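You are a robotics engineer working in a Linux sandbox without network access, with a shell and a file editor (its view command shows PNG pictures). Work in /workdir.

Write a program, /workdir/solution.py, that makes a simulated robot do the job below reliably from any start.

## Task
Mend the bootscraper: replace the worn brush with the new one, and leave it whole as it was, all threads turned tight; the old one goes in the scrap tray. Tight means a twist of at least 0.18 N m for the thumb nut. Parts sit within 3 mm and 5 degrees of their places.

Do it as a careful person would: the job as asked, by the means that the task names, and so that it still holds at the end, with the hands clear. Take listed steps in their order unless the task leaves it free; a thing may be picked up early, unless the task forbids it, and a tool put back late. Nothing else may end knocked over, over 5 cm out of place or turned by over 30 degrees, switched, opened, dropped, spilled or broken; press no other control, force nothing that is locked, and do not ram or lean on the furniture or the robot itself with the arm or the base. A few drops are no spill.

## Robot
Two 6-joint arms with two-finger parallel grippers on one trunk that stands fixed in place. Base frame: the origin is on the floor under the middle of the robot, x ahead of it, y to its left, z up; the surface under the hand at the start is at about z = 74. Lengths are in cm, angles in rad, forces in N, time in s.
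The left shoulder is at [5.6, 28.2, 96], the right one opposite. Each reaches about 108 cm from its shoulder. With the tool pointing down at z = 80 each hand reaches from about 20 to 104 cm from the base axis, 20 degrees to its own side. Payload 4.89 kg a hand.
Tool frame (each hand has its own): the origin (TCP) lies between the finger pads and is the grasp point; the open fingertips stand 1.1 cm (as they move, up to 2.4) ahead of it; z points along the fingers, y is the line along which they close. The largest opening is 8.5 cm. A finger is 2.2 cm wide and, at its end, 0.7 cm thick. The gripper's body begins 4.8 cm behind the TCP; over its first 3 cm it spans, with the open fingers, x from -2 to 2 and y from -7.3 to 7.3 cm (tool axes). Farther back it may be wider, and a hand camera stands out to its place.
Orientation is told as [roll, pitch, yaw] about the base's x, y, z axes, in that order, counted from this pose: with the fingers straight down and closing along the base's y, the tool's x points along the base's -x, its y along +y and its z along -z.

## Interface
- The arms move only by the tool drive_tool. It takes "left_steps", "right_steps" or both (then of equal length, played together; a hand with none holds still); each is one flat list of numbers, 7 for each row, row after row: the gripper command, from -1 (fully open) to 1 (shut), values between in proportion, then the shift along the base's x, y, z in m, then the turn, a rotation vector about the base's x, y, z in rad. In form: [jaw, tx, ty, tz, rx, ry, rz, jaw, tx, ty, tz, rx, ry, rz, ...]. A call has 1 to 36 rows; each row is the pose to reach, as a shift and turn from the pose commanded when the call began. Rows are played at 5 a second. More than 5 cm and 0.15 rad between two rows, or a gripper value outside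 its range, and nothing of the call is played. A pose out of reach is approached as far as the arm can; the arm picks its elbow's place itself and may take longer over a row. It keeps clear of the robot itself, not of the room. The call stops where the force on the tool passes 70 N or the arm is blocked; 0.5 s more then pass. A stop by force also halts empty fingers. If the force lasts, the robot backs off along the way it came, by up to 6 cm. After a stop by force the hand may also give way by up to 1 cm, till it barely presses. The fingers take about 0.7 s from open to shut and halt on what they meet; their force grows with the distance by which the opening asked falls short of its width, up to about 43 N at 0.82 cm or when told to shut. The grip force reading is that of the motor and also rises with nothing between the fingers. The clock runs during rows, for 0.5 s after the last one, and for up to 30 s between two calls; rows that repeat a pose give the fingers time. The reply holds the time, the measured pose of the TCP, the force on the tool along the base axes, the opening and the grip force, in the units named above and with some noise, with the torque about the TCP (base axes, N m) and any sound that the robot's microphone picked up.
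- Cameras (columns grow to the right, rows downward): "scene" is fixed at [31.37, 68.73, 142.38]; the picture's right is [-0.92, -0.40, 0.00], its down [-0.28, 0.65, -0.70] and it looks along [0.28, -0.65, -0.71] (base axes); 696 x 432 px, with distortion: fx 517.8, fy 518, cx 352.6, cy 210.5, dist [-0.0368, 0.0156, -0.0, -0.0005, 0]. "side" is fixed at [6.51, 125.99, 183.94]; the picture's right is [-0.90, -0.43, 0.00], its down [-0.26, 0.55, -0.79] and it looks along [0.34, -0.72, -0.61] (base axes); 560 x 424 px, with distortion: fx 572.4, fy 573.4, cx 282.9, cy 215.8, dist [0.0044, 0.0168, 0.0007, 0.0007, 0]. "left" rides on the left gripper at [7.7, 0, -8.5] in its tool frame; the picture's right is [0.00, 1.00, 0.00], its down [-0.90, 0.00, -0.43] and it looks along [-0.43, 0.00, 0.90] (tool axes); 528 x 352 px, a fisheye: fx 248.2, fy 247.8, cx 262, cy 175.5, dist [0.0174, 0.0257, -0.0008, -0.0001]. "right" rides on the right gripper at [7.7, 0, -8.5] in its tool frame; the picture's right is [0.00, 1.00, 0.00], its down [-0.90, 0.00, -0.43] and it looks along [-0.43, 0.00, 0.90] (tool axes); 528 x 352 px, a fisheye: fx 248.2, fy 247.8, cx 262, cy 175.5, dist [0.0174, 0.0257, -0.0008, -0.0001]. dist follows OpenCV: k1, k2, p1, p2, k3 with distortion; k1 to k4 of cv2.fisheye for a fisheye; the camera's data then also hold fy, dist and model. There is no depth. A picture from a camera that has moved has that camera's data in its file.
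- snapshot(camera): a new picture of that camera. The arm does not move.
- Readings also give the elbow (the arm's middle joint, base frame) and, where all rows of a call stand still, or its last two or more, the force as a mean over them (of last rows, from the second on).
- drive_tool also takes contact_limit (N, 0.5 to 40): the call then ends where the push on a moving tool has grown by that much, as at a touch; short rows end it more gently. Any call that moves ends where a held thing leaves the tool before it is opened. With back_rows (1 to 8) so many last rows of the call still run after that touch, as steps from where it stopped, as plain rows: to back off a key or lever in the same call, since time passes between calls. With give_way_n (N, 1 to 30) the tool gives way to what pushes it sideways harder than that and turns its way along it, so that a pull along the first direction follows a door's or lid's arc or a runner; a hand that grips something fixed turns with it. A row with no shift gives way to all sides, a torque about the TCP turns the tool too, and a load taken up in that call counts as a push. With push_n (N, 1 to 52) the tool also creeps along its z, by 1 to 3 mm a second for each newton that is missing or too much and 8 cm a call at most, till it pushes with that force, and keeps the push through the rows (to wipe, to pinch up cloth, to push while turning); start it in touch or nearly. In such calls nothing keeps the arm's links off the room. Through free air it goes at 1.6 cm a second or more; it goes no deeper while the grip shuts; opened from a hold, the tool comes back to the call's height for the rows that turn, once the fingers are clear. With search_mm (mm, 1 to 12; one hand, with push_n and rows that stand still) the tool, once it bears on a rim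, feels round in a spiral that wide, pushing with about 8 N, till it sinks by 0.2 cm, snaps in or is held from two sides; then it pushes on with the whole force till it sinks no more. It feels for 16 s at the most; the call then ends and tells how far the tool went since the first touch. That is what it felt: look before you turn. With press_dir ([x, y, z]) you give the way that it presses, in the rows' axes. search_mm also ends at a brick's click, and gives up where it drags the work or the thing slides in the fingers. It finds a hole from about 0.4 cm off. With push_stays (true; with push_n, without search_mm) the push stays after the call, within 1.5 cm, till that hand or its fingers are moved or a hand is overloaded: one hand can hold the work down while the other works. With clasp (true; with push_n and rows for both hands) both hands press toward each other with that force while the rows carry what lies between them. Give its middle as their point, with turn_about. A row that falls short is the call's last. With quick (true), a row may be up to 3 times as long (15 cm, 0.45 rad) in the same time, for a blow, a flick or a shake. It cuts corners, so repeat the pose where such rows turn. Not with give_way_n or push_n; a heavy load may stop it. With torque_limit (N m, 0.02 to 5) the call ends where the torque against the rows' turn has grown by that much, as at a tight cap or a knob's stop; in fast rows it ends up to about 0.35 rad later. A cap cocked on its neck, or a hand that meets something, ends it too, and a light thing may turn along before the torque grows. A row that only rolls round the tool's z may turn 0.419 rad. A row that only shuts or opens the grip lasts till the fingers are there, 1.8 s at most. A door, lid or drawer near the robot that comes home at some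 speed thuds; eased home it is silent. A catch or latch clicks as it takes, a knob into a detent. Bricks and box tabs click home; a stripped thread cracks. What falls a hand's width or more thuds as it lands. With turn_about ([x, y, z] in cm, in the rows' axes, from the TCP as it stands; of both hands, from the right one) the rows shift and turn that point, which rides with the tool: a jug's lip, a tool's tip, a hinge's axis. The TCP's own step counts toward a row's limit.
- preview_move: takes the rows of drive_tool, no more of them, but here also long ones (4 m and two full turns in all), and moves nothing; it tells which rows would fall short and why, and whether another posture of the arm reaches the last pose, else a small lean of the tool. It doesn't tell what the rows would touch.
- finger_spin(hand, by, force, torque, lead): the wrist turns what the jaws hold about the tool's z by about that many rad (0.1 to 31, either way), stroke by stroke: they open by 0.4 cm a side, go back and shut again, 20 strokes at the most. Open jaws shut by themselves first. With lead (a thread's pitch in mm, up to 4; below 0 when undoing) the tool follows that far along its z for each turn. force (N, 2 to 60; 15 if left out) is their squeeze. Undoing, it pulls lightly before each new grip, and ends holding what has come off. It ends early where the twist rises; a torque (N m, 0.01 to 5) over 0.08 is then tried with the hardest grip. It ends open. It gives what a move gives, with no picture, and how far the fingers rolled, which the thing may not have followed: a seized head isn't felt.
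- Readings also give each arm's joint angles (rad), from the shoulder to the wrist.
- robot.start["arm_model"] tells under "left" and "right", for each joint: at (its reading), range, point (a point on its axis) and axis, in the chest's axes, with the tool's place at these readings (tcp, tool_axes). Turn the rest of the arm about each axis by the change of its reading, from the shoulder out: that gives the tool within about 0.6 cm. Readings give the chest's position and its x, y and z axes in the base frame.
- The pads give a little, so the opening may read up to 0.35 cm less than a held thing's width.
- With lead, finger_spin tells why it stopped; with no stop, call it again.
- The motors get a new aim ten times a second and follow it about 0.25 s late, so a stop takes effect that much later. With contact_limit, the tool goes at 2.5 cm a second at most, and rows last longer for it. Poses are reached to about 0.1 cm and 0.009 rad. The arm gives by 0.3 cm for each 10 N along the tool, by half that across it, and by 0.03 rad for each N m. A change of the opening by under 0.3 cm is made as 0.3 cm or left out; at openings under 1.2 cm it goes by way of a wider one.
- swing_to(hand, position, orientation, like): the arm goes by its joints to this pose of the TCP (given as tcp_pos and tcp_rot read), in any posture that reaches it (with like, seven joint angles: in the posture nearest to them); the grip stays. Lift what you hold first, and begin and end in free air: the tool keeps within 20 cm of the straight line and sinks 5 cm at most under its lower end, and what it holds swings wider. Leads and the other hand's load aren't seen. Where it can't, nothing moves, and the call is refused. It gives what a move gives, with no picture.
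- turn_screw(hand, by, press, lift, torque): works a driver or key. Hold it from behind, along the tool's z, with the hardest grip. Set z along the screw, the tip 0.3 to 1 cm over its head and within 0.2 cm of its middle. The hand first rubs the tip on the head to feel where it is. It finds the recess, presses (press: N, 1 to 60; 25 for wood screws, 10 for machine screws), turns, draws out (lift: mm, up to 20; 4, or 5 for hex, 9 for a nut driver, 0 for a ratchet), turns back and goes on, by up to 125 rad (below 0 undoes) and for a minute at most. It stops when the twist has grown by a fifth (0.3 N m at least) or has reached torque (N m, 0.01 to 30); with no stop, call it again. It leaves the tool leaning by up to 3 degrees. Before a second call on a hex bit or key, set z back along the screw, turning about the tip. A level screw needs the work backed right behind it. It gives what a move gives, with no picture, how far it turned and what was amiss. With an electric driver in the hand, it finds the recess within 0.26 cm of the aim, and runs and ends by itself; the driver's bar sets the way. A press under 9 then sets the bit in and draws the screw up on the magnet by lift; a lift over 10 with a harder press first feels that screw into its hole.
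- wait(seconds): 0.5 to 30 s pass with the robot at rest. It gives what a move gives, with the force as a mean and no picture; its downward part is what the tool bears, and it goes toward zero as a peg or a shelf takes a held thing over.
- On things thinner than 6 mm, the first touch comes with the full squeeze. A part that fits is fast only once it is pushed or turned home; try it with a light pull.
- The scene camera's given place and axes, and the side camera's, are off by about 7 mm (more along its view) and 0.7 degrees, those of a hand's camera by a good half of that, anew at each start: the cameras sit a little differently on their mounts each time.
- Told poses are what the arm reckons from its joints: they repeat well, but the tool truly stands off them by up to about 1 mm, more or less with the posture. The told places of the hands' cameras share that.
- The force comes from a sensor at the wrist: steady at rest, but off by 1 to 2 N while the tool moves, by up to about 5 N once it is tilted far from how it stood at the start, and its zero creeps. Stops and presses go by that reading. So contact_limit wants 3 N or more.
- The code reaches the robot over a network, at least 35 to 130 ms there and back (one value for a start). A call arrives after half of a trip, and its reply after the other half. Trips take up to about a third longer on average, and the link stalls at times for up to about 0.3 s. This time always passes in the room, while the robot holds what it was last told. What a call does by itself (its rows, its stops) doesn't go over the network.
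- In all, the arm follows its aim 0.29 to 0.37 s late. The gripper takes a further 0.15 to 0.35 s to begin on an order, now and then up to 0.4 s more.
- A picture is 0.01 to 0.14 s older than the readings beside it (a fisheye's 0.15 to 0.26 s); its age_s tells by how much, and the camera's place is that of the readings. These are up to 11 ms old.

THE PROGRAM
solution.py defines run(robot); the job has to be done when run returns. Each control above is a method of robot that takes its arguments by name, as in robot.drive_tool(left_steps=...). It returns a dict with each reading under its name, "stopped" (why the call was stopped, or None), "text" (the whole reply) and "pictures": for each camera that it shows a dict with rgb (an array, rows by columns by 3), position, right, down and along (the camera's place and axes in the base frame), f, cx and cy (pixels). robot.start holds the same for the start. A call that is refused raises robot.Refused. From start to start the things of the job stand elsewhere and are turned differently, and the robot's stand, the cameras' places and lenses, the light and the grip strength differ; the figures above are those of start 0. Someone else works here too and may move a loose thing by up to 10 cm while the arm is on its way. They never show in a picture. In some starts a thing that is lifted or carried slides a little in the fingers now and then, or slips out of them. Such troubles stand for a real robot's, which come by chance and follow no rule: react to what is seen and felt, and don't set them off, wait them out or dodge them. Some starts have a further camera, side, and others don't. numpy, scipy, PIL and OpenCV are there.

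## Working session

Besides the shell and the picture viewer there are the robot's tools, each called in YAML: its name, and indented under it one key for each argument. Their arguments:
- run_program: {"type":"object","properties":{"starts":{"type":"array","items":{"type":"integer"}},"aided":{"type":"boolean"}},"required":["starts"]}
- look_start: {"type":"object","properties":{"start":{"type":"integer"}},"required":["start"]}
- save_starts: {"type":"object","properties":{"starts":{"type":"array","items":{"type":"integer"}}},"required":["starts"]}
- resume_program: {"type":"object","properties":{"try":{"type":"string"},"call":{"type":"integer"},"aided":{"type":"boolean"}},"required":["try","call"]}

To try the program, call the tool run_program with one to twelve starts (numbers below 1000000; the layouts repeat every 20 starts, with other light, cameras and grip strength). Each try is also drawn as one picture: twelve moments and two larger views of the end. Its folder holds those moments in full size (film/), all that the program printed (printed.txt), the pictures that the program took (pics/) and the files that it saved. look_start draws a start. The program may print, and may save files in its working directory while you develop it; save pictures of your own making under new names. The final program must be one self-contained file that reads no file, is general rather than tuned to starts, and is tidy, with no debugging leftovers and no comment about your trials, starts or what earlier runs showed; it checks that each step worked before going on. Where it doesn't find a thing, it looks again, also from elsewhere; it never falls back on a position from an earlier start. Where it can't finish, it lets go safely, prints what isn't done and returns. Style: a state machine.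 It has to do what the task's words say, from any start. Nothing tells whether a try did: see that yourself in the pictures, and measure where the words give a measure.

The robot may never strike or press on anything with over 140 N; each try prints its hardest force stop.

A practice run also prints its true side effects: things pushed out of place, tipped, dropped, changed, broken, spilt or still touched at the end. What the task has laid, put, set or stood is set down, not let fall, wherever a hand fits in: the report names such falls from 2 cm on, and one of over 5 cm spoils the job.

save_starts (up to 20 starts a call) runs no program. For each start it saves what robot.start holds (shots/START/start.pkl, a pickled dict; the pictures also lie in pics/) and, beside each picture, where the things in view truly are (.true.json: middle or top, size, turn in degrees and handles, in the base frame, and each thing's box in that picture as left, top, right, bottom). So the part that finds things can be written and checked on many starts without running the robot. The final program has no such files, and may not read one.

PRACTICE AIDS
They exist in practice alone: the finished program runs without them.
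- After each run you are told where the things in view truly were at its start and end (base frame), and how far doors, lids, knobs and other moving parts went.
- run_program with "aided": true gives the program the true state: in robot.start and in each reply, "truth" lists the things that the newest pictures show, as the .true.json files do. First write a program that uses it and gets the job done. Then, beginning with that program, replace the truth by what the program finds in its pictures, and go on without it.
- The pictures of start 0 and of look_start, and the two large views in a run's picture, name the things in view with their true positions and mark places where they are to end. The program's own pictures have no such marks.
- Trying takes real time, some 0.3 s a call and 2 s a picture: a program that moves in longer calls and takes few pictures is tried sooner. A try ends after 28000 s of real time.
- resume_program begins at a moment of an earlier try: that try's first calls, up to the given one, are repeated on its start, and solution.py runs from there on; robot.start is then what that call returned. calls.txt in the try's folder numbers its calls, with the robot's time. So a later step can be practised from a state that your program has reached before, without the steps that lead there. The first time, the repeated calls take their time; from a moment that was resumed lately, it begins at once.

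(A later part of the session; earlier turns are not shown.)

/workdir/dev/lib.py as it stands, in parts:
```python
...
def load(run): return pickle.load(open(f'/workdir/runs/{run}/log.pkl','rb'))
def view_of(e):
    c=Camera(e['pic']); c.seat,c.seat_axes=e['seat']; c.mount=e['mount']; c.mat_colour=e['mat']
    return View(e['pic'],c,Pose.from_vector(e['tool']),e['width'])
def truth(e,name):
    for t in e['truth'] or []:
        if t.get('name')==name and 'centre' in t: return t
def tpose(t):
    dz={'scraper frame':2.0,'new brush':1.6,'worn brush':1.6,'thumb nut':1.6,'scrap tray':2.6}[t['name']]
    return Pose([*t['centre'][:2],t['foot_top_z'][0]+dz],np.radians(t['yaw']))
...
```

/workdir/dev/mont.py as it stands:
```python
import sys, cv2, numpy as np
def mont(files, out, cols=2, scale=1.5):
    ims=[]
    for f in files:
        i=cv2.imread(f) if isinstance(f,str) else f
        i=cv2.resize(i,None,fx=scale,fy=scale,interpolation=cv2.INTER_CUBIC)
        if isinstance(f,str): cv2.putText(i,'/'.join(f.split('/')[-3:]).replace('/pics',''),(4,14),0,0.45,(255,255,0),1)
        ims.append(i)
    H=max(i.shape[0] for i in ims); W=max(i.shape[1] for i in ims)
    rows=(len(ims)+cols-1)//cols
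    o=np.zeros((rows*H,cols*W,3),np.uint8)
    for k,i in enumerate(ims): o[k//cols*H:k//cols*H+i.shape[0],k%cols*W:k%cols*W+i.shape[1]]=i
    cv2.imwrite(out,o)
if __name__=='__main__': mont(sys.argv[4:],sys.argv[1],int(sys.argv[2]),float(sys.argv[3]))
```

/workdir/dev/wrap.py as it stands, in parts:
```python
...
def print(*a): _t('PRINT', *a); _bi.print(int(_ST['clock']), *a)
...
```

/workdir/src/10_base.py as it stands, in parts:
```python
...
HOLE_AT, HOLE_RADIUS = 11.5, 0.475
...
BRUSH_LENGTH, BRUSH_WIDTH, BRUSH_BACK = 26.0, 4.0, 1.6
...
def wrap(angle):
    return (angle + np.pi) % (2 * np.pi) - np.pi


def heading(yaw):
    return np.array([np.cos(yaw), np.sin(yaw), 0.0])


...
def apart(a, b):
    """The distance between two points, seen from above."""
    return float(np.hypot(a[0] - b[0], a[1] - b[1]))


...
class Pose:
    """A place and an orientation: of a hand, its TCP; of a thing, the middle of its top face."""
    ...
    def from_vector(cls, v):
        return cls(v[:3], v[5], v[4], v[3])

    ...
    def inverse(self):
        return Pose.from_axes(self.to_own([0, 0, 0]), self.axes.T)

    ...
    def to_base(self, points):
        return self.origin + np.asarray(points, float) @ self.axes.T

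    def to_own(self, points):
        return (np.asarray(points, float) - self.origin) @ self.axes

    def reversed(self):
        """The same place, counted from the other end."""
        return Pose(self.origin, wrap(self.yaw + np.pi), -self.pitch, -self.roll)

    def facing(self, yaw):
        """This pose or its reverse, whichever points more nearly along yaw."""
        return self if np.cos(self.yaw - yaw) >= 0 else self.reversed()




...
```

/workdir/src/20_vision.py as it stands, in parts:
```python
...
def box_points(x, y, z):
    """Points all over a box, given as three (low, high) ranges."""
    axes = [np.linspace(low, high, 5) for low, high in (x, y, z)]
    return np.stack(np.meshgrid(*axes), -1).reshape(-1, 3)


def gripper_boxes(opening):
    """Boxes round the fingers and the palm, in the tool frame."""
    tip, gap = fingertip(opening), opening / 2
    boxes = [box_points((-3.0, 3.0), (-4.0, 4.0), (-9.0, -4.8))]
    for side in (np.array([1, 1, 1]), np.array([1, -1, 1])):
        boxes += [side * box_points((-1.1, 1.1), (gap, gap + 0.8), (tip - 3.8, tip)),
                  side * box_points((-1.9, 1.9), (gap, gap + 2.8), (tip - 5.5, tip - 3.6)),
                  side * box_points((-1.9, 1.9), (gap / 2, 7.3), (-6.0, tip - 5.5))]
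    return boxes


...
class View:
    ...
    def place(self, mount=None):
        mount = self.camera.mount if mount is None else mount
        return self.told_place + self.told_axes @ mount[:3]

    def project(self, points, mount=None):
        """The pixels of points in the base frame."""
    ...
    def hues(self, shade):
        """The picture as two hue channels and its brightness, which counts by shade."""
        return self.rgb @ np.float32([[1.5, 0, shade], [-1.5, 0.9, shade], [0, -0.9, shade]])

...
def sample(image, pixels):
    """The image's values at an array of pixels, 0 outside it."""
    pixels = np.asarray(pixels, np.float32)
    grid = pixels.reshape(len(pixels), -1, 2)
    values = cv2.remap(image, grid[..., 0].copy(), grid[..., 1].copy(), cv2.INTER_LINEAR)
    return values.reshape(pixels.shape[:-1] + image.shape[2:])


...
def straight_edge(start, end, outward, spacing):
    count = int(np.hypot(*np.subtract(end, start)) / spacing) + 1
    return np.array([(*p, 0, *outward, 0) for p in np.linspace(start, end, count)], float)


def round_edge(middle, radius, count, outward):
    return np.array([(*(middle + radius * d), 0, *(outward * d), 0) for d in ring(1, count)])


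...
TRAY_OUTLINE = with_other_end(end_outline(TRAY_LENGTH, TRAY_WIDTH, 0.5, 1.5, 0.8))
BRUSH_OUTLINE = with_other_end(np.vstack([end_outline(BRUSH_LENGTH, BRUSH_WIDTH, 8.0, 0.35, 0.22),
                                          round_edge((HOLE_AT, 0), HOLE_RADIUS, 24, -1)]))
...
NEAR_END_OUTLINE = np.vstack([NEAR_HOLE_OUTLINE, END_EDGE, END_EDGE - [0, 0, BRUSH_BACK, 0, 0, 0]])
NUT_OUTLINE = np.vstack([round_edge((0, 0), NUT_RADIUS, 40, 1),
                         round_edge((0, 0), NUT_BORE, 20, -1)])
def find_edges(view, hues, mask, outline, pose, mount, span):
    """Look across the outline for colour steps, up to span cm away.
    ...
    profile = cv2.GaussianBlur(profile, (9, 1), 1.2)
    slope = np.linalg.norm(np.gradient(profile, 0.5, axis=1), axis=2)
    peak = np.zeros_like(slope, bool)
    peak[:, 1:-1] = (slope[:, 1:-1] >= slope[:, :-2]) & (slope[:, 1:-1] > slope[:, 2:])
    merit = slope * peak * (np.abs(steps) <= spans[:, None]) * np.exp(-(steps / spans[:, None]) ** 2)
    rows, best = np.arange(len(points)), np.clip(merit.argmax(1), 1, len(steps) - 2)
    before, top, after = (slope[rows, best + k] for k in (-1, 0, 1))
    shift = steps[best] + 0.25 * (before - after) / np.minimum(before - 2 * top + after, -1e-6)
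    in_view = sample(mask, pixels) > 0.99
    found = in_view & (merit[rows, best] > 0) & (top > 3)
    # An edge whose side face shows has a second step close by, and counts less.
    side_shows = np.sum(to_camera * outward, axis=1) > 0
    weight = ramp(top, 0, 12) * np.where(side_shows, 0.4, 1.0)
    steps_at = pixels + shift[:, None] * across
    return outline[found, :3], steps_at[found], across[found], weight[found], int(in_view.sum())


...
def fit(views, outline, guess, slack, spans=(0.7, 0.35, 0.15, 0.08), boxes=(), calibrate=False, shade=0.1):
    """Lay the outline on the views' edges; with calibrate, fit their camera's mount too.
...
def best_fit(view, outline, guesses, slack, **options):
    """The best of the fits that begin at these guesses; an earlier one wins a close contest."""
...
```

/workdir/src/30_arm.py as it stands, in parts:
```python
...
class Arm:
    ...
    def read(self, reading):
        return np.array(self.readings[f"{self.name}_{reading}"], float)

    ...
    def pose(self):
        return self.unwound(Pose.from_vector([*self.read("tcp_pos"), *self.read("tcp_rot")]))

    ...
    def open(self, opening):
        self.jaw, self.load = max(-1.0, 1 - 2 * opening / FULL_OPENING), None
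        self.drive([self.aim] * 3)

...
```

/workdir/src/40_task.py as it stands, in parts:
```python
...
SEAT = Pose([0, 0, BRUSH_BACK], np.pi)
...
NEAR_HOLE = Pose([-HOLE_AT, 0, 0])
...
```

```bash
cd /workdir
grep -h "finge" runs/012_start10/trace.txt | sed 's/{.hand[^}]*}//' | cut -c95-330 | sed -n 4,5p; cd dev; cat > u4.py <<'EOF'
from lib import *
for s in (0,1,2,3,4,5,6,7,8,9,10,17):
    L=load(f'012_start{s}'); last={}
    for i,e in enumerate(L):
        for t in e['truth'] or []:
            if 'centre' not in t: continue
            c=np.array(t['centre'])
            if t['name'] in last and np.linalg.norm(c-last[t['name']])>1 and e['state'] in('survey','calibrate_fitter','calibrate_remover','look_at_nut_to_remove','unscrew_nut','look_at_worn_brush','look_at_new_brush') and c[2]-last[t['name']][2]>-0.5: print(s,i,e['state'],t['name'],last[t['name']],c)
            last[t['name']]=c
print(L[3]['truth'])
EOF
python3 u4.py | cut -c1-1500; cd ..; grep -h "fit NUT_OUTLINE" runs/012_start*/trace.txt | awk '$4>0.8' | wc -l; for s in 0 1 2 3 4 5 6 7 8 9 10 17; do sed -n '/>> unscrew_nut/,/finge/p' runs/012_start$s/trace.txt | grep "fit NUT" | head -1 | cut -c1-110; done
```

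```text
9, 0.1, 0.01] w 4.0 0.0 it turns too hard, or the strokes slip, at about 0.50 N m {'fingers rolled': -10.071, 'strokes': 6}
.14, -0.01, -0.01] w 2.64 33.5 it has come off its thread and is still held {'fingers rolled': -5.061, 'strokes': 5}
[{'name': 'scraper frame', 'centre': [74.7, 5.1, 79.8], 'size': [30.0, 18.0, 10.5], 'yaw': -40.0, 'tilt': 0, 'foot_top_z': [74.6, 85.1]}, {'name': 'new brush', 'centre': [91.9, -18.6, 76.6], 'size': [26.0, 4.0, 4.0], 'yaw': 59.0, 'tilt': 0, 'foot_top_z': [74.6, 78.6]}, {'name': 'thumb nut', 'centre': [83.5, -2.3, 79.0], 'size': [2.7, 2.7, 1.6], 'yaw': -40.0, 'tilt': 0, 'foot_top_z': [78.2, 79.8]}, {'name': 'worn brush', 'centre': [74.7, 5.1, 78.6], 'size': [26.0, 4.0, 4.0], 'yaw': -40.0, 'tilt': 0, 'foot_top_z': [76.6, 80.6]}, {'name': 'scrap tray', 'top': [59.3, 22.2, 75.0], 'size': [28.4, 9.9], 'yaw': 48.0}, {'name': 'scraper kit board', 'centre': [78.6, 4.6, 74.3], 'size': [74.0, 31.0, 0.6], 'yaw': -42.0, 'tilt': 0, 'foot_top_z': [74.0, 74.6]}, {'name': 'scrap tray', 'centre': [59.3, 22.2, 75.9], 'size': [29.0, 10.5, 2.6], 'yaw': 48.0, 'tilt': 0, 'foot_top_z': [74.6, 77.2]}, {'name': 'scraper leaflet', 'centre': [99.5, 28.1, 87.3], 'size': [42.0, 19.3, 26.5], 'yaw': -45.0, 'tilt': 0, 'foot_top_z': [74.0, 100.5]}]
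95
  46.5     fit NUT_OUTLINE 0.95 [58.58 -6.03 79.73 | -0.2 -0.3 81.60] moved [0.09 0.01 -0.07 | -0.2 -0.3 0.00]
  42.2     fit NUT_OUTLINE 1.00 [56.49 -23.29 79.77 | -0.2 -0.1 74.74] moved [-0.03 0.01 -0.03 | -0.2 -0.1 0.0
  45.3     fit NUT_OUTLINE 1.00 [58.32 -20.54 79.77 | -0.1 -0.1 86.79] moved [0.01 -0.01 -0.03 | -0.1 -0.1 0.0
  42.5     fit NUT_OUTLINE 0.97 [60.22 -16.65 79.75 | -0.4 0.2 97.53] moved [0.05 0.04 -0.05 | -0.4 0.2 0.00] 
  43.2     fit NUT_OUTLINE 1.00 [64.96 -10.96 79.69 | -0.1 -0.3 99.11] moved [0.06 0.02 -0.11 | -0.1 -0.3 0.00
  44.9     fit NUT_OUTLINE 1.00 [83.68 -17.72 79.67 | -0.3 -0.2 95.35] moved [0.12 0.04 -0.13 | -0.3 -0.2 0.00
  41.0     fit NUT_OUTLINE 0.98 [60.28 -18.15 79.71 | 0.1 -0.1 99.18] moved [0.06 0.05 -0.09 | 0.1 -0.1 0.00] 
  41.9     fit NUT_OUTLINE 1.00 [57.67 -17.63 79.74 | -0.2 -0.3 87.58] moved [0.06 0.04 -0.06 | -0.2 -0.3 0.00
  43.9     fit NUT_OUTLINE 0.97 [50.78 -26.39 79.72 | -0.0 -0.3 89.63] moved [0.07 -0.01 -0.08 | -0.0 -0.3 0.0
  43.9     fit NUT_OUTLINE 0.98 [72.81 -14.53 79.72 | 0.1 -0.2 87.89] moved [0.08 0.08 -0.08 | 0.1 -0.2 0.00] 
  42.4     fit NUT_OUTLINE 1.00 [64.93 -18.46 79.74 | 0.0 -0.4 95.60] moved [0.01 0.05 -0.06 | 0.0 -0.4 0.00] 
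  48.2     fit NUT_OUTLINE 1.00 [83.44 -2.26 79.77 | -0.1 -0.2 139.96] moved [0.07 0.03 -0.03 | -0.1 -0.2 0.00
```

```bash
cd /workdir && python3 - <<'EOF'
p='src/20_vision.py'; s=open(p).read()
s=s.replace("box_points((-3.0, 3.0), (-4.0, 4.0), (-9.0, -4.8))","box_points((-2.0, 2.0), (-4.0, 4.0), (-9.0, -4.8))")
a=s.index("BRUSH_OUTLINE = with"); b=s.index("NUT_OUTLINE =")
s=s[:a]+'''# One end of a brush, about the middle of its hole: without and with the two edges of its end face.
HOLE_OUTLINE = np.vstack([round_edge((0, 0), HOLE_RADIUS, 28, -1),
                          straight_edge((-1.15, 2), (3.0, 2), (0, 1), 0.17),
                          straight_edge((-1.15, -2), (3.0, -2), (0, -1), 0.17)])
END_EDGE = straight_edge((-1.5, -1.65), (-1.5, 1.65), (-1, 0), 0.18)
END_OUTLINE = np.vstack([HOLE_OUTLINE, END_EDGE, END_EDGE - [0, 0, BRUSH_BACK, 0, 0, 0]])
'''+s[b:]
s=s.replace('''    in_view = sample(mask, pixels) > 0.99
    found = in_view & (merit[rows, best] > 0) & (top > 3)
    # An edge whose side face shows has a second step close by, and counts less.
    side_shows = np.sum(to_camera * outward, axis=1) > 0
''','''    # Where a side face shows, so does its lower edge; with a second step so close, either counts less.
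    side_shows = np.sum(to_camera * outward, axis=1) > 0
    in_view = (sample(mask, pixels) > 0.99) & (side_shows | (outline[:, 2] > -1))
    found = in_view & (merit[rows, best] > 0) & (top > 3)
''')
open(p,'w').write(s)
EOF
cd dev && cat > u5.py <<'EOF'
from lib import *
rng=np.random.default_rng(0)
def measure_end(view,guesses,slack,shade,spans):
    best=None
    for g in guesses:
        r=fit([view],HOLE_OUTLINE,g,np.minimum(slack,(9,9,9,1,0.03,1)),spans=spans,shade=shade).pose
        f=fit([view],END_OUTLINE,r,slack,spans=(0.15,0.08,0.06),shade=shade)
        if best is None or f.share>best.share+0.03: best=f
        if best.share>0.93: break
    return best
cases=[]
for s in (0,1,2,3,4,5,6,7,8,9,10,17):
    L=load(f'012_start{s}'); seen=set()
    for i,e in enumerate(L):
        if e['state'] not in('look_at_worn_brush','look_at_new_brush') or e['tool'][2]<90 or not e['mount'].any(): continue
        name='worn brush' if e['cam']=='left' else 'new brush'
        t=truth(e,name)
        if not t or t['tilt']>0: continue
        p=tpose(t).facing(e['tool'][5])
        if abs(wrap(p.yaw-e['tool'][5]))>0.2 or apart(p.origin,e['tool'])>6: continue
        key=(name,round(p.origin[2],1),round(e['tool'][2]/3))
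        if key in seen: continue
        seen.add(key); cases.append((s,i,e,name,p))
print(len(cases))
import collections
for shade in (0.15,0.35):
  res=collections.defaultdict(list); t0=time.time()
  for s,i,e,name,p in cases:
    v=view_of(e)
    for which,end in (('near',p@Pose([-HOLE_AT,0,0])),('far',p.reversed()@Pose([-HOLE_AT,0,0]))):
        ray=(v.place()-end.origin); ray/=ray[2]
        g0=Pose(end.origin+ray*(77.2-end.origin[2]),end.yaw)@Pose([rng.uniform(-1,1),rng.uniform(-.3,.3),0],rng.uniform(-.03,.03))
        gs=[Pose(g0.origin+r*ray+sh*heading(g0.yaw),g0.yaw) for sh in (0,-.6,.6,-1.2,1.2) for r in (-0.7,1,3.2)]
        f=measure_end(v,gs,(1,1,2,0.02,0.02,0.05),shade,(0.6,0.3))
        res[name,round(p.origin[2],1),round(e['tool'][2]/3)*3,which].append([f.share,*end.to_own(f.pose.origin)])
  print('shade',shade,time.time()-t0)
  for k,r in sorted(res.items()):
    r=np.array(r); print(k,len(r),'share',np.sort(r[:,0])[:3],'mean',r[:,1:].mean(0),'maxabs',np.abs(r[:,1:]).max(0))
EOF
sed -i 's/^for f in sorted(glob.glob(.\/workdir\/src\/\*.py.)): /for f in sorted(glob.glob("\/workdir\/src\/*.py"))[:int(__import__("os").environ.get("N",9))]: /' lib.py; N=3 python3 u5.py
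```

```text
61
shade 0.15 52.30735540390015
('new brush', np.float64(76.2), 99, 'far') 11 share [0.89 0.99 1.  ] mean [ 0.18 -0.01  0.3 ] maxabs [0.53 0.11 0.77]
('new brush', np.float64(76.2), 99, 'near') 11 share [0.88 1.   1.  ] mean [-0.04  0.02 -0.16] maxabs [0.22 0.12 0.71]
('new brush', np.float64(78.2), 90, 'far') 9 share [0.89 0.96 0.97] mean [0.01 0.01 0.07] maxabs [0.4  0.12 0.19]
('new brush', np.float64(78.2), 90, 'near') 9 share [0.64 0.64 0.67] mean [-0.12 -0.01 -0.1 ] maxabs [0.32 0.17 0.14]
('new brush', np.float64(78.2), 93, 'far') 8 share [0.96 0.97 0.97] mean [-0.01  0.07  0.1 ] maxabs [0.16 0.19 0.23]
('new brush', np.float64(78.2), 93, 'near') 8 share [0.64 0.65 0.66] mean [ 0.01  0.01 -0.08] maxabs [1.11 0.11 0.14]
('new brush', np.float64(78.2), 99, 'far') 10 share [0.77 0.78 0.82] mean [-0.01  0.01  0.11] maxabs [0.41 0.15 0.44]
('new brush', np.float64(78.2), 99, 'near') 10 share [0.87 0.88 0.91] mean [-0.04  0.01 -0.11] maxabs [0.1  0.15 0.24]
('worn brush', np.float64(76.6), 99, 'far') 11 share [0.82 0.88 0.89] mean [0.15 0.02 0.23] maxabs [0.41 0.15 0.57]
('worn brush', np.float64(76.6), 99, 'near') 11 share [1. 1. 1.] mean [-0.02 -0.06  0.  ] maxabs [0.16 0.13 0.5 ]
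('worn brush', np.float64(78.2), 99, 'far') 12 share [0.8  0.85 0.85] mean [0.05 0.04 0.05] maxabs [0.53 0.15 0.44]
('worn brush', np.float64(78.2), 99, 'near') 12 share [0.65 0.67 0.69] mean [-0.02 -0.01  0.04] maxabs [0.35 0.19 0.33]
shade 0.35 52.701053619384766
('new brush', np.float64(76.2), 99, 'far') 11 share [0.93 1.   1.  ] mean [-0.02 -0.    0.  ] maxabs [0.32 0.11 0.37]
('new brush', np.float64(76.2), 99, 'near') 11 share [0.98 1.   1.  ] mean [-0.04  0.02 -0.37] maxabs [0.23 0.13 0.66]
('new brush', np.float64(78.2), 90, 'far') 9 share [0.96 0.96 0.96] mean [0.03 0.01 0.04] maxabs [0.15 0.13 0.16]
('new brush', np.float64(78.2), 90, 'near') 9 share [0.68 0.71 0.72] mean [-0.07 -0.01 -0.11] maxabs [0.89 0.18 0.16]
('new brush', np.float64(78.2), 93, 'far') 8 share [0.96 0.96 0.96] mean [-0.02  0.07  0.04] maxabs [0.18 0.19 0.17]
('new brush', np.float64(78.2), 93, 'near') 8 share [0.68 0.7  0.7 ] mean [-0.19  0.01 -0.09] maxabs [0.25 0.1  0.15]
('new brush', np.float64(78.2), 99, 'far') 10 share [0.89 0.96 0.97] mean [0.05 0.01 0.07] maxabs [0.26 0.15 0.37]
('new brush', np.float64(78.2), 99, 'near') 10 share [0.85 0.88 0.88] mean [-0.04  0.01 -0.12] maxabs [0.1  0.15 0.28]
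('worn brush', np.float64(76.6), 99, 'far') 11 share [0.77 0.82 0.88] mean [0.46 0.   0.65] maxabs [2.68 0.21 3.62]
('worn brush', np.float64(76.6), 99, 'near') 11 share [0.8  0.89 0.94] mean [-0.   -0.04  0.33] maxabs [0.17 0.14 3.59]
('worn brush', np.float64(78.2), 99, 'far') 12 share [0.82 0.85 0.85] mean [-0.43  0.03 -0.29] maxabs [0.88 0.15 0.76]
('worn brush', np.float64(78.2), 99, 'near') 12 share [0.65 0.78 0.95] mean [ 0.01 -0.01 -0.01] maxabs [0.35 0.18 0.22]
```

```bash
cd /workdir/dev && cat > u6.py <<'EOF'
from lib import *
def show(v,outline,pose,shade,sc=6,r=45):
    pts,px,ac,w,n=find_edges(v,v.hues(shade),v.clear,outline,pose,None,0.08)
    c=v.project(pose.origin).astype(int); x0,y0=max(c[0]-r,0),max(c[1]-r+10,0)
    im=cv2.resize(v.rgb[y0:y0+2*r,x0:x0+2*r,::-1].astype(np.uint8),None,fx=sc,fy=sc,interpolation=cv2.INTER_CUBIC)
    for x,y in v.project(pose.to_base(outline[:,:3])): cv2.circle(im,(int((x-x0+.5)*sc),int((y-y0+.5)*sc)),1,(255,255,0),-1)
    for x,y in px: cv2.circle(im,(int((x-x0+.5)*sc),int((y-y0+.5)*sc)),2,(0,0,255),-1)
    return im
if __name__=='__main__':
  ims=[]
  for run,i in (('012_start0',33),('012_start1',33),('012_start8',32),('012_start5',16),('012_start5',19),('012_start17',16)):
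    e=load(run)[i]; v=view_of(e); end=(Pose.from_vector(e['frame'])@SEAT).facing(e['tool'][5])@NEAR_HOLE
    f=fit([v],END_OUTLINE,end,(1,1,2,.02,.02,.05),spans=(.15,.08,.06),shade=.2); print(f.share,end.inverse@f.pose)
    ims.append(show(v,END_OUTLINE,f.pose,.2))
  mont(ims,'/workdir/v/a.png',3,1)
EOF
python3 u6.py
```

```text
0.9587628865979382 [-0.01 0.00 -0.04 | 0.2 0.2 0.11]
0.9587628865979382 [-0.03 -0.04 -0.11 | 0.1 0.4 0.29]
0.9587628865979382 [-0.04 -0.04 0.02 | 0.1 0.5 0.32]
1.0 [-0.17 -0.11 -0.63 | -0.0 0.0 -0.10]
0.9568965517241379 [-0.07 -0.06 0.27 | 0.1 -0.4 0.17]
1.0 [-0.05 -0.03 0.08 | -0.1 0.2 -0.00]
```

View /workdir/v/a.png

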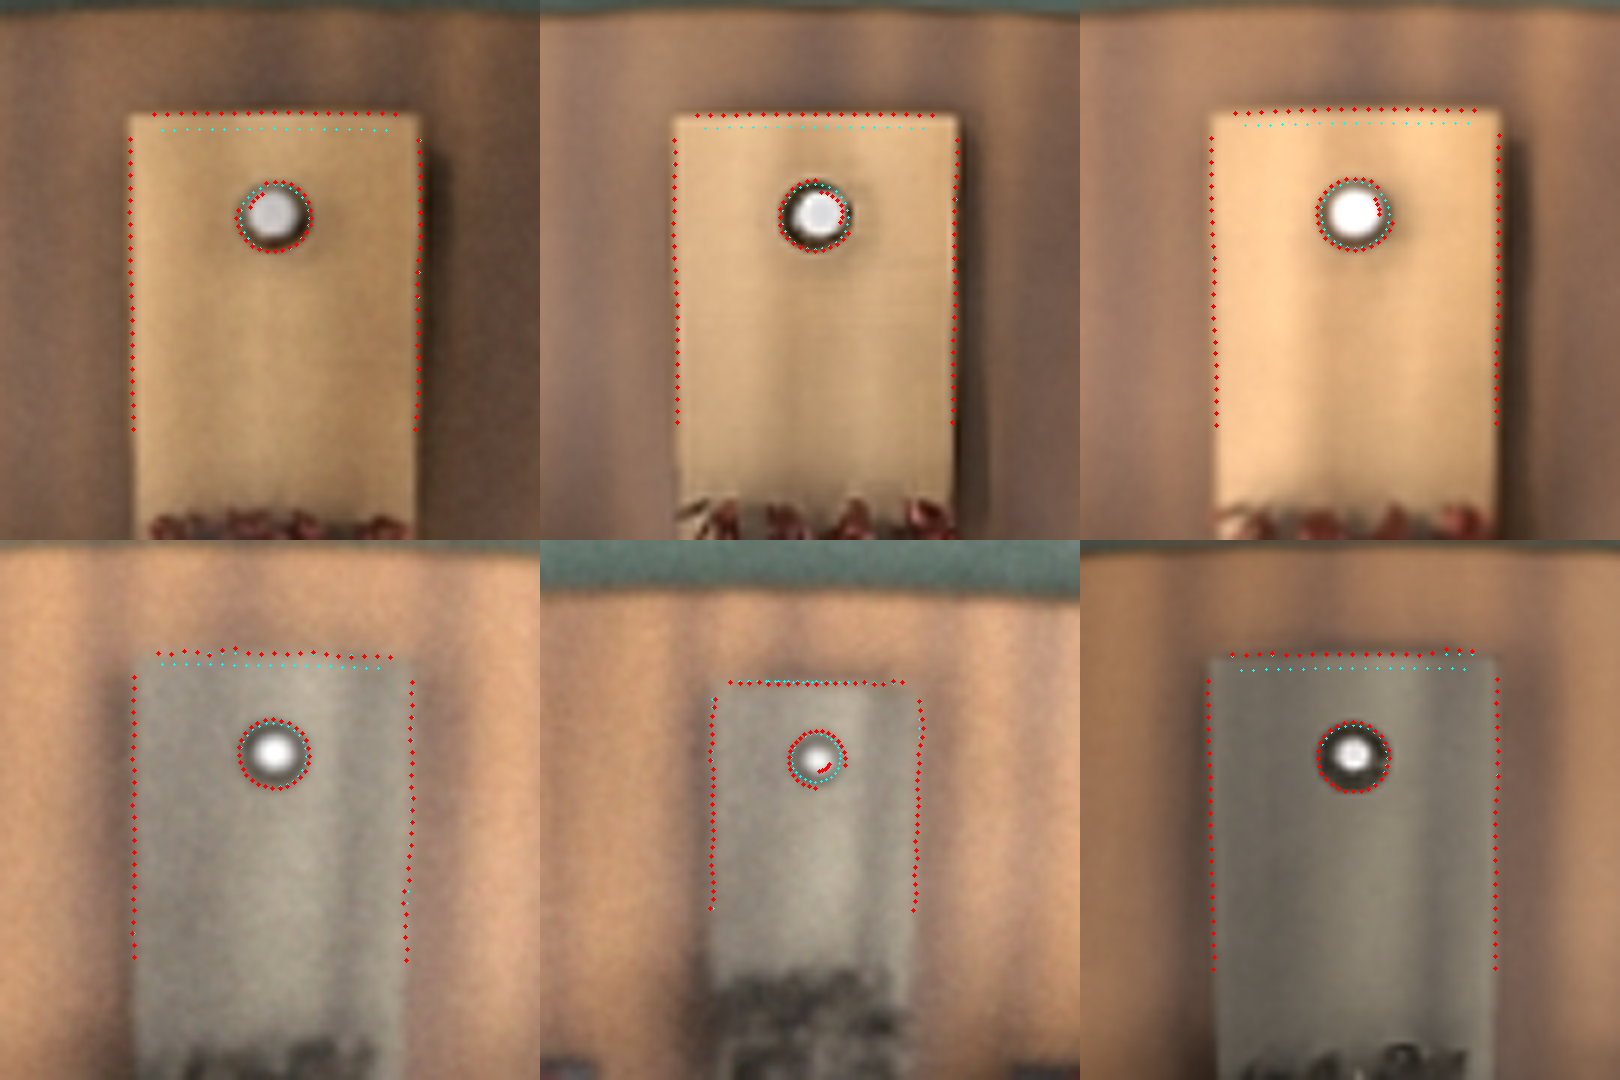

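```bash
cd /workdir/dev && cat > u7.py <<'EOF'
from lib import *
import collections
rng=np.random.default_rng(0)
cases=[]
for s in (0,1,2,3,4,5,6,7,8,9,10,17):
    L=load(f'012_start{s}'); seen=set()
    for i,e in enumerate(L):
        if not('brush' in e['state']) or not e['mount'].any(): continue
        name='worn brush' if e['cam']=='left' else 'new brush'
        t=truth(e,name)
        if not t: continue
        p=tpose(t).facing(e['tool'][5])
        if abs(wrap(p.yaw-e['tool'][5]))>0.2 or apart(p.origin,e['tool'])>10: continue
        kind='held' if e['width']<4.3 else 'near' if e['width']<6 else 'mid'
        if kind!='held' and t['tilt']>0: continue
        if kind=='mid' and apart(p.origin,e['tool'])>6: continue
        key=(name,kind,round(p.origin[2],1) if kind!='held' else e['state']+str(len([k for k in seen if k[1]=='held' and k[0]==name])%3),round(e['tool'][2]/5))
        if key in seen: continue
        seen.add(key); cases.append((s,i,e,name,p,kind))
print(len(cases))
for shade in eval(sys.argv[1]):
  res=collections.defaultdict(list); t0=time.time(); rng=np.random.default_rng(0)
  for s,i,e,name,p,kind in cases:
    v=view_of(e)
    if kind=='mid':
      for which,end in (('near',p@Pose([-HOLE_AT,0,0])),('far',p.reversed()@Pose([-HOLE_AT,0,0]))):
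        ray=(v.place()-end.origin); ray/=ray[2]
        g0=Pose(end.origin+ray*(77.2-end.origin[2]),end.yaw)@Pose([rng.uniform(-1,1),rng.uniform(-.3,.3),0],rng.uniform(-.03,.03))
        gs=[Pose(g0.origin+r*ray+sh*heading(g0.yaw),g0.yaw) for r in (0,2.5) for sh in (0,-.5,.5,-1,1,-1.5,1.5)]
        f=best_fit(v,END_OUTLINE,gs,(1,1,2,0.02,0.02,0.05),spans=(.5,.25,.12,.06),shade=shade)
        res[name,float(round(p.origin[2],1)),round(e['tool'][2]/5)*5,which].append([f.share,*end.to_own(f.pose.origin)])
    else:
        end=p@NEAR_HOLE if kind=='near' else v.tool@Pose([8.8,0,-.9])@NEAR_HOLE
        g0=end@Pose(rng.uniform(-1,1,3)*([.4,.15,.6] if kind=='near' else [.15,0,.2]))
        gs=[g0@Pose([sh,0,dz],0,pi) for sh,dz,pi in ((0,0,0),(.4,0,0),(-.4,0,0),(0,0,.12),(0,-.6,0),(0,.6,0),(.8,0,0),(-.8,0,0))]
        f=best_fit(v,END_OUTLINE,gs,(1,1,1,0.02,0.01,0.01) if kind=='near' else (1,.3,.5,.003,.1,.003),spans=(.4,.2,.1,.06),shade=shade)
        r=end.to_own(f.pose.origin)
        if kind=='held':
            t=truth(e,name); r=(f.pose@NEAR_HOLE.inverse).to_base([0,0,.4])-t['centre']
        res[name,kind,float(round(p.origin[2],1)) if kind=='near' else 0].append([f.share,*r])
  print('shade',shade,time.time()-t0)
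  for k,r in sorted(res.items(),key=str):
    r=np.array(r); print(k,len(r),'share',np.sort(r[:,0])[:3],'mean',r[:,1:].mean(0),'maxabs',np.abs(r[:,1:]).max(0))
EOF
(python3 u7.py "[0.15]" > /tmp/a1 &  python3 u7.py "[0.3]" > /tmp/a2; wait); cat /tmp/a1 /tmp/a2
```

```text
136
shade 0.15 44.03805470466614
('new brush', 'held', 0) 30 share [0.38 0.77 0.77] mean [ 0.01 -0.02  0.29] maxabs [0.18 1.05 5.55]
('new brush', 'near', 76.2) 11 share [0.91 0.97 0.99] mean [0.03 0.03 0.01] maxabs [0.09 0.12 0.05]
('new brush', 'near', 78.2) 7 share [0.9  0.91 0.92] mean [ 0.01 -0.   -0.05] maxabs [0.06 0.08 0.07]
('new brush', 76.2, 100, 'far') 11 share [0.89 1.   1.  ] mean [ 0.2  -0.01  0.33] maxabs [0.53 0.11 0.77]
('new brush', 76.2, 100, 'near') 11 share [0.93 1.   1.  ] mean [-0.03  0.02 -0.14] maxabs [0.22 0.12 0.6 ]
('new brush', 78.2, 100, 'far') 10 share [0.77 0.78 0.82] mean [-0.03  0.01  0.09] maxabs [0.43 0.15 0.42]
('new brush', 78.2, 100, 'near') 10 share [0.88 0.88 0.91] mean [-0.04  0.01 -0.11] maxabs [0.1  0.15 0.24]
('new brush', 78.2, 90, 'far') 10 share [0.92 0.96 0.97] mean [-0.01  0.02  0.08] maxabs [0.37 0.12 0.22]
('new brush', 78.2, 90, 'near') 10 share [0.9  0.9  0.92] mean [-0.01  0.01 -0.07] maxabs [0.07 0.12 0.13]
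('worn brush', 'held', 0) 22 share [0.77 0.77 0.77] mean [-0.01 -0.03  0.18] maxabs [0.11 0.09 0.41]
('worn brush', 'near', 78.2) 12 share [0.92 0.93 0.95] mean [ 0.03 -0.   -0.03] maxabs [0.08 0.12 0.08]
('worn brush', 76.6, 100, 'far') 11 share [0.76 0.86 0.9 ] mean [0.37 0.01 0.5 ] maxabs [2.43 0.18 3.24]
('worn brush', 76.6, 100, 'near') 11 share [0.99 0.99 1.  ] mean [-0.02 -0.06  0.01] maxabs [0.16 0.13 0.5 ]
('worn brush', 78.2, 100, 'far') 12 share [0.8  0.84 0.86] mean [0.02 0.04 0.02] maxabs [0.54 0.15 0.41]
('worn brush', 78.2, 100, 'near') 12 share [0.75 0.96 0.97] mean [-0.01  0.03 -0.24] maxabs [0.09 0.33 2.91]
136
shade 0.3 37.05269932746887
('new brush', 'held', 0) 30 share [0.41 0.77 0.8 ] mean [ 0.02 -0.08  0.35] maxabs [0.14 3.06 7.96]
('new brush', 'near', 76.2) 11 share [0.96 0.99 1.  ] mean [ 0.04  0.03 -0.02] maxabs [0.1  0.12 0.07]
('new brush', 'near', 78.2) 7 share [0.87 0.91 0.91] mean [ 0.01 -0.   -0.07] maxabs [0.06 0.08 0.08]
('new brush', 76.2, 100, 'far') 11 share [0.94 1.   1.  ] mean [ 0.04 -0.01  0.08] maxabs [0.28 0.1  0.46]
('new brush', 76.2, 100, 'near') 11 share [0.97 1.   1.  ] mean [-0.04  0.02 -0.32] maxabs [0.22 0.13 0.62]
('new brush', 78.2, 100, 'far') 10 share [0.91 0.95 0.96] mean [0.03 0.01 0.06] maxabs [0.25 0.15 0.36]
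('new brush', 78.2, 100, 'near') 10 share [0.85 0.89 0.9 ] mean [-0.04  0.01 -0.12] maxabs [0.1  0.15 0.28]
('new brush', 78.2, 90, 'far') 10 share [0.95 0.97 0.97] mean [0.   0.02 0.05] maxabs [0.12 0.13 0.17]
('new brush', 78.2, 90, 'near') 10 share [0.9  0.91 0.91] mean [-0.01  0.   -0.07] maxabs [0.07 0.12 0.13]
('worn brush', 'held', 0) 22 share [0.78 0.81 0.83] mean [-0.01 -0.03  0.16] maxabs [0.11 0.1  0.39]
('worn brush', 'near', 78.2) 12 share [0.94 0.94 0.95] mean [ 0.04 -0.   -0.04] maxabs [0.09 0.12 0.09]
('worn brush', 76.6, 100, 'far') 11 share [0.78 0.82 0.88] mean [0.45 0.   0.63] maxabs [2.64 0.2  3.53]
('worn brush', 76.6, 100, 'near') 11 share [0.8  0.96 1.  ] mean [-0.01 -0.07  0.2 ] maxabs [0.16 0.2  2.01]
('worn brush', 78.2, 100, 'far') 12 share [0.86 0.87 0.88] mean [-0.17  0.03 -0.26] maxabs [0.61 0.15 0.67]
('worn brush', 78.2, 100, 'near') 12 share [0.91 0.98 0.99] mean [ 0.   -0.01 -0.01] maxabs [0.09 0.18 0.2 ]
```

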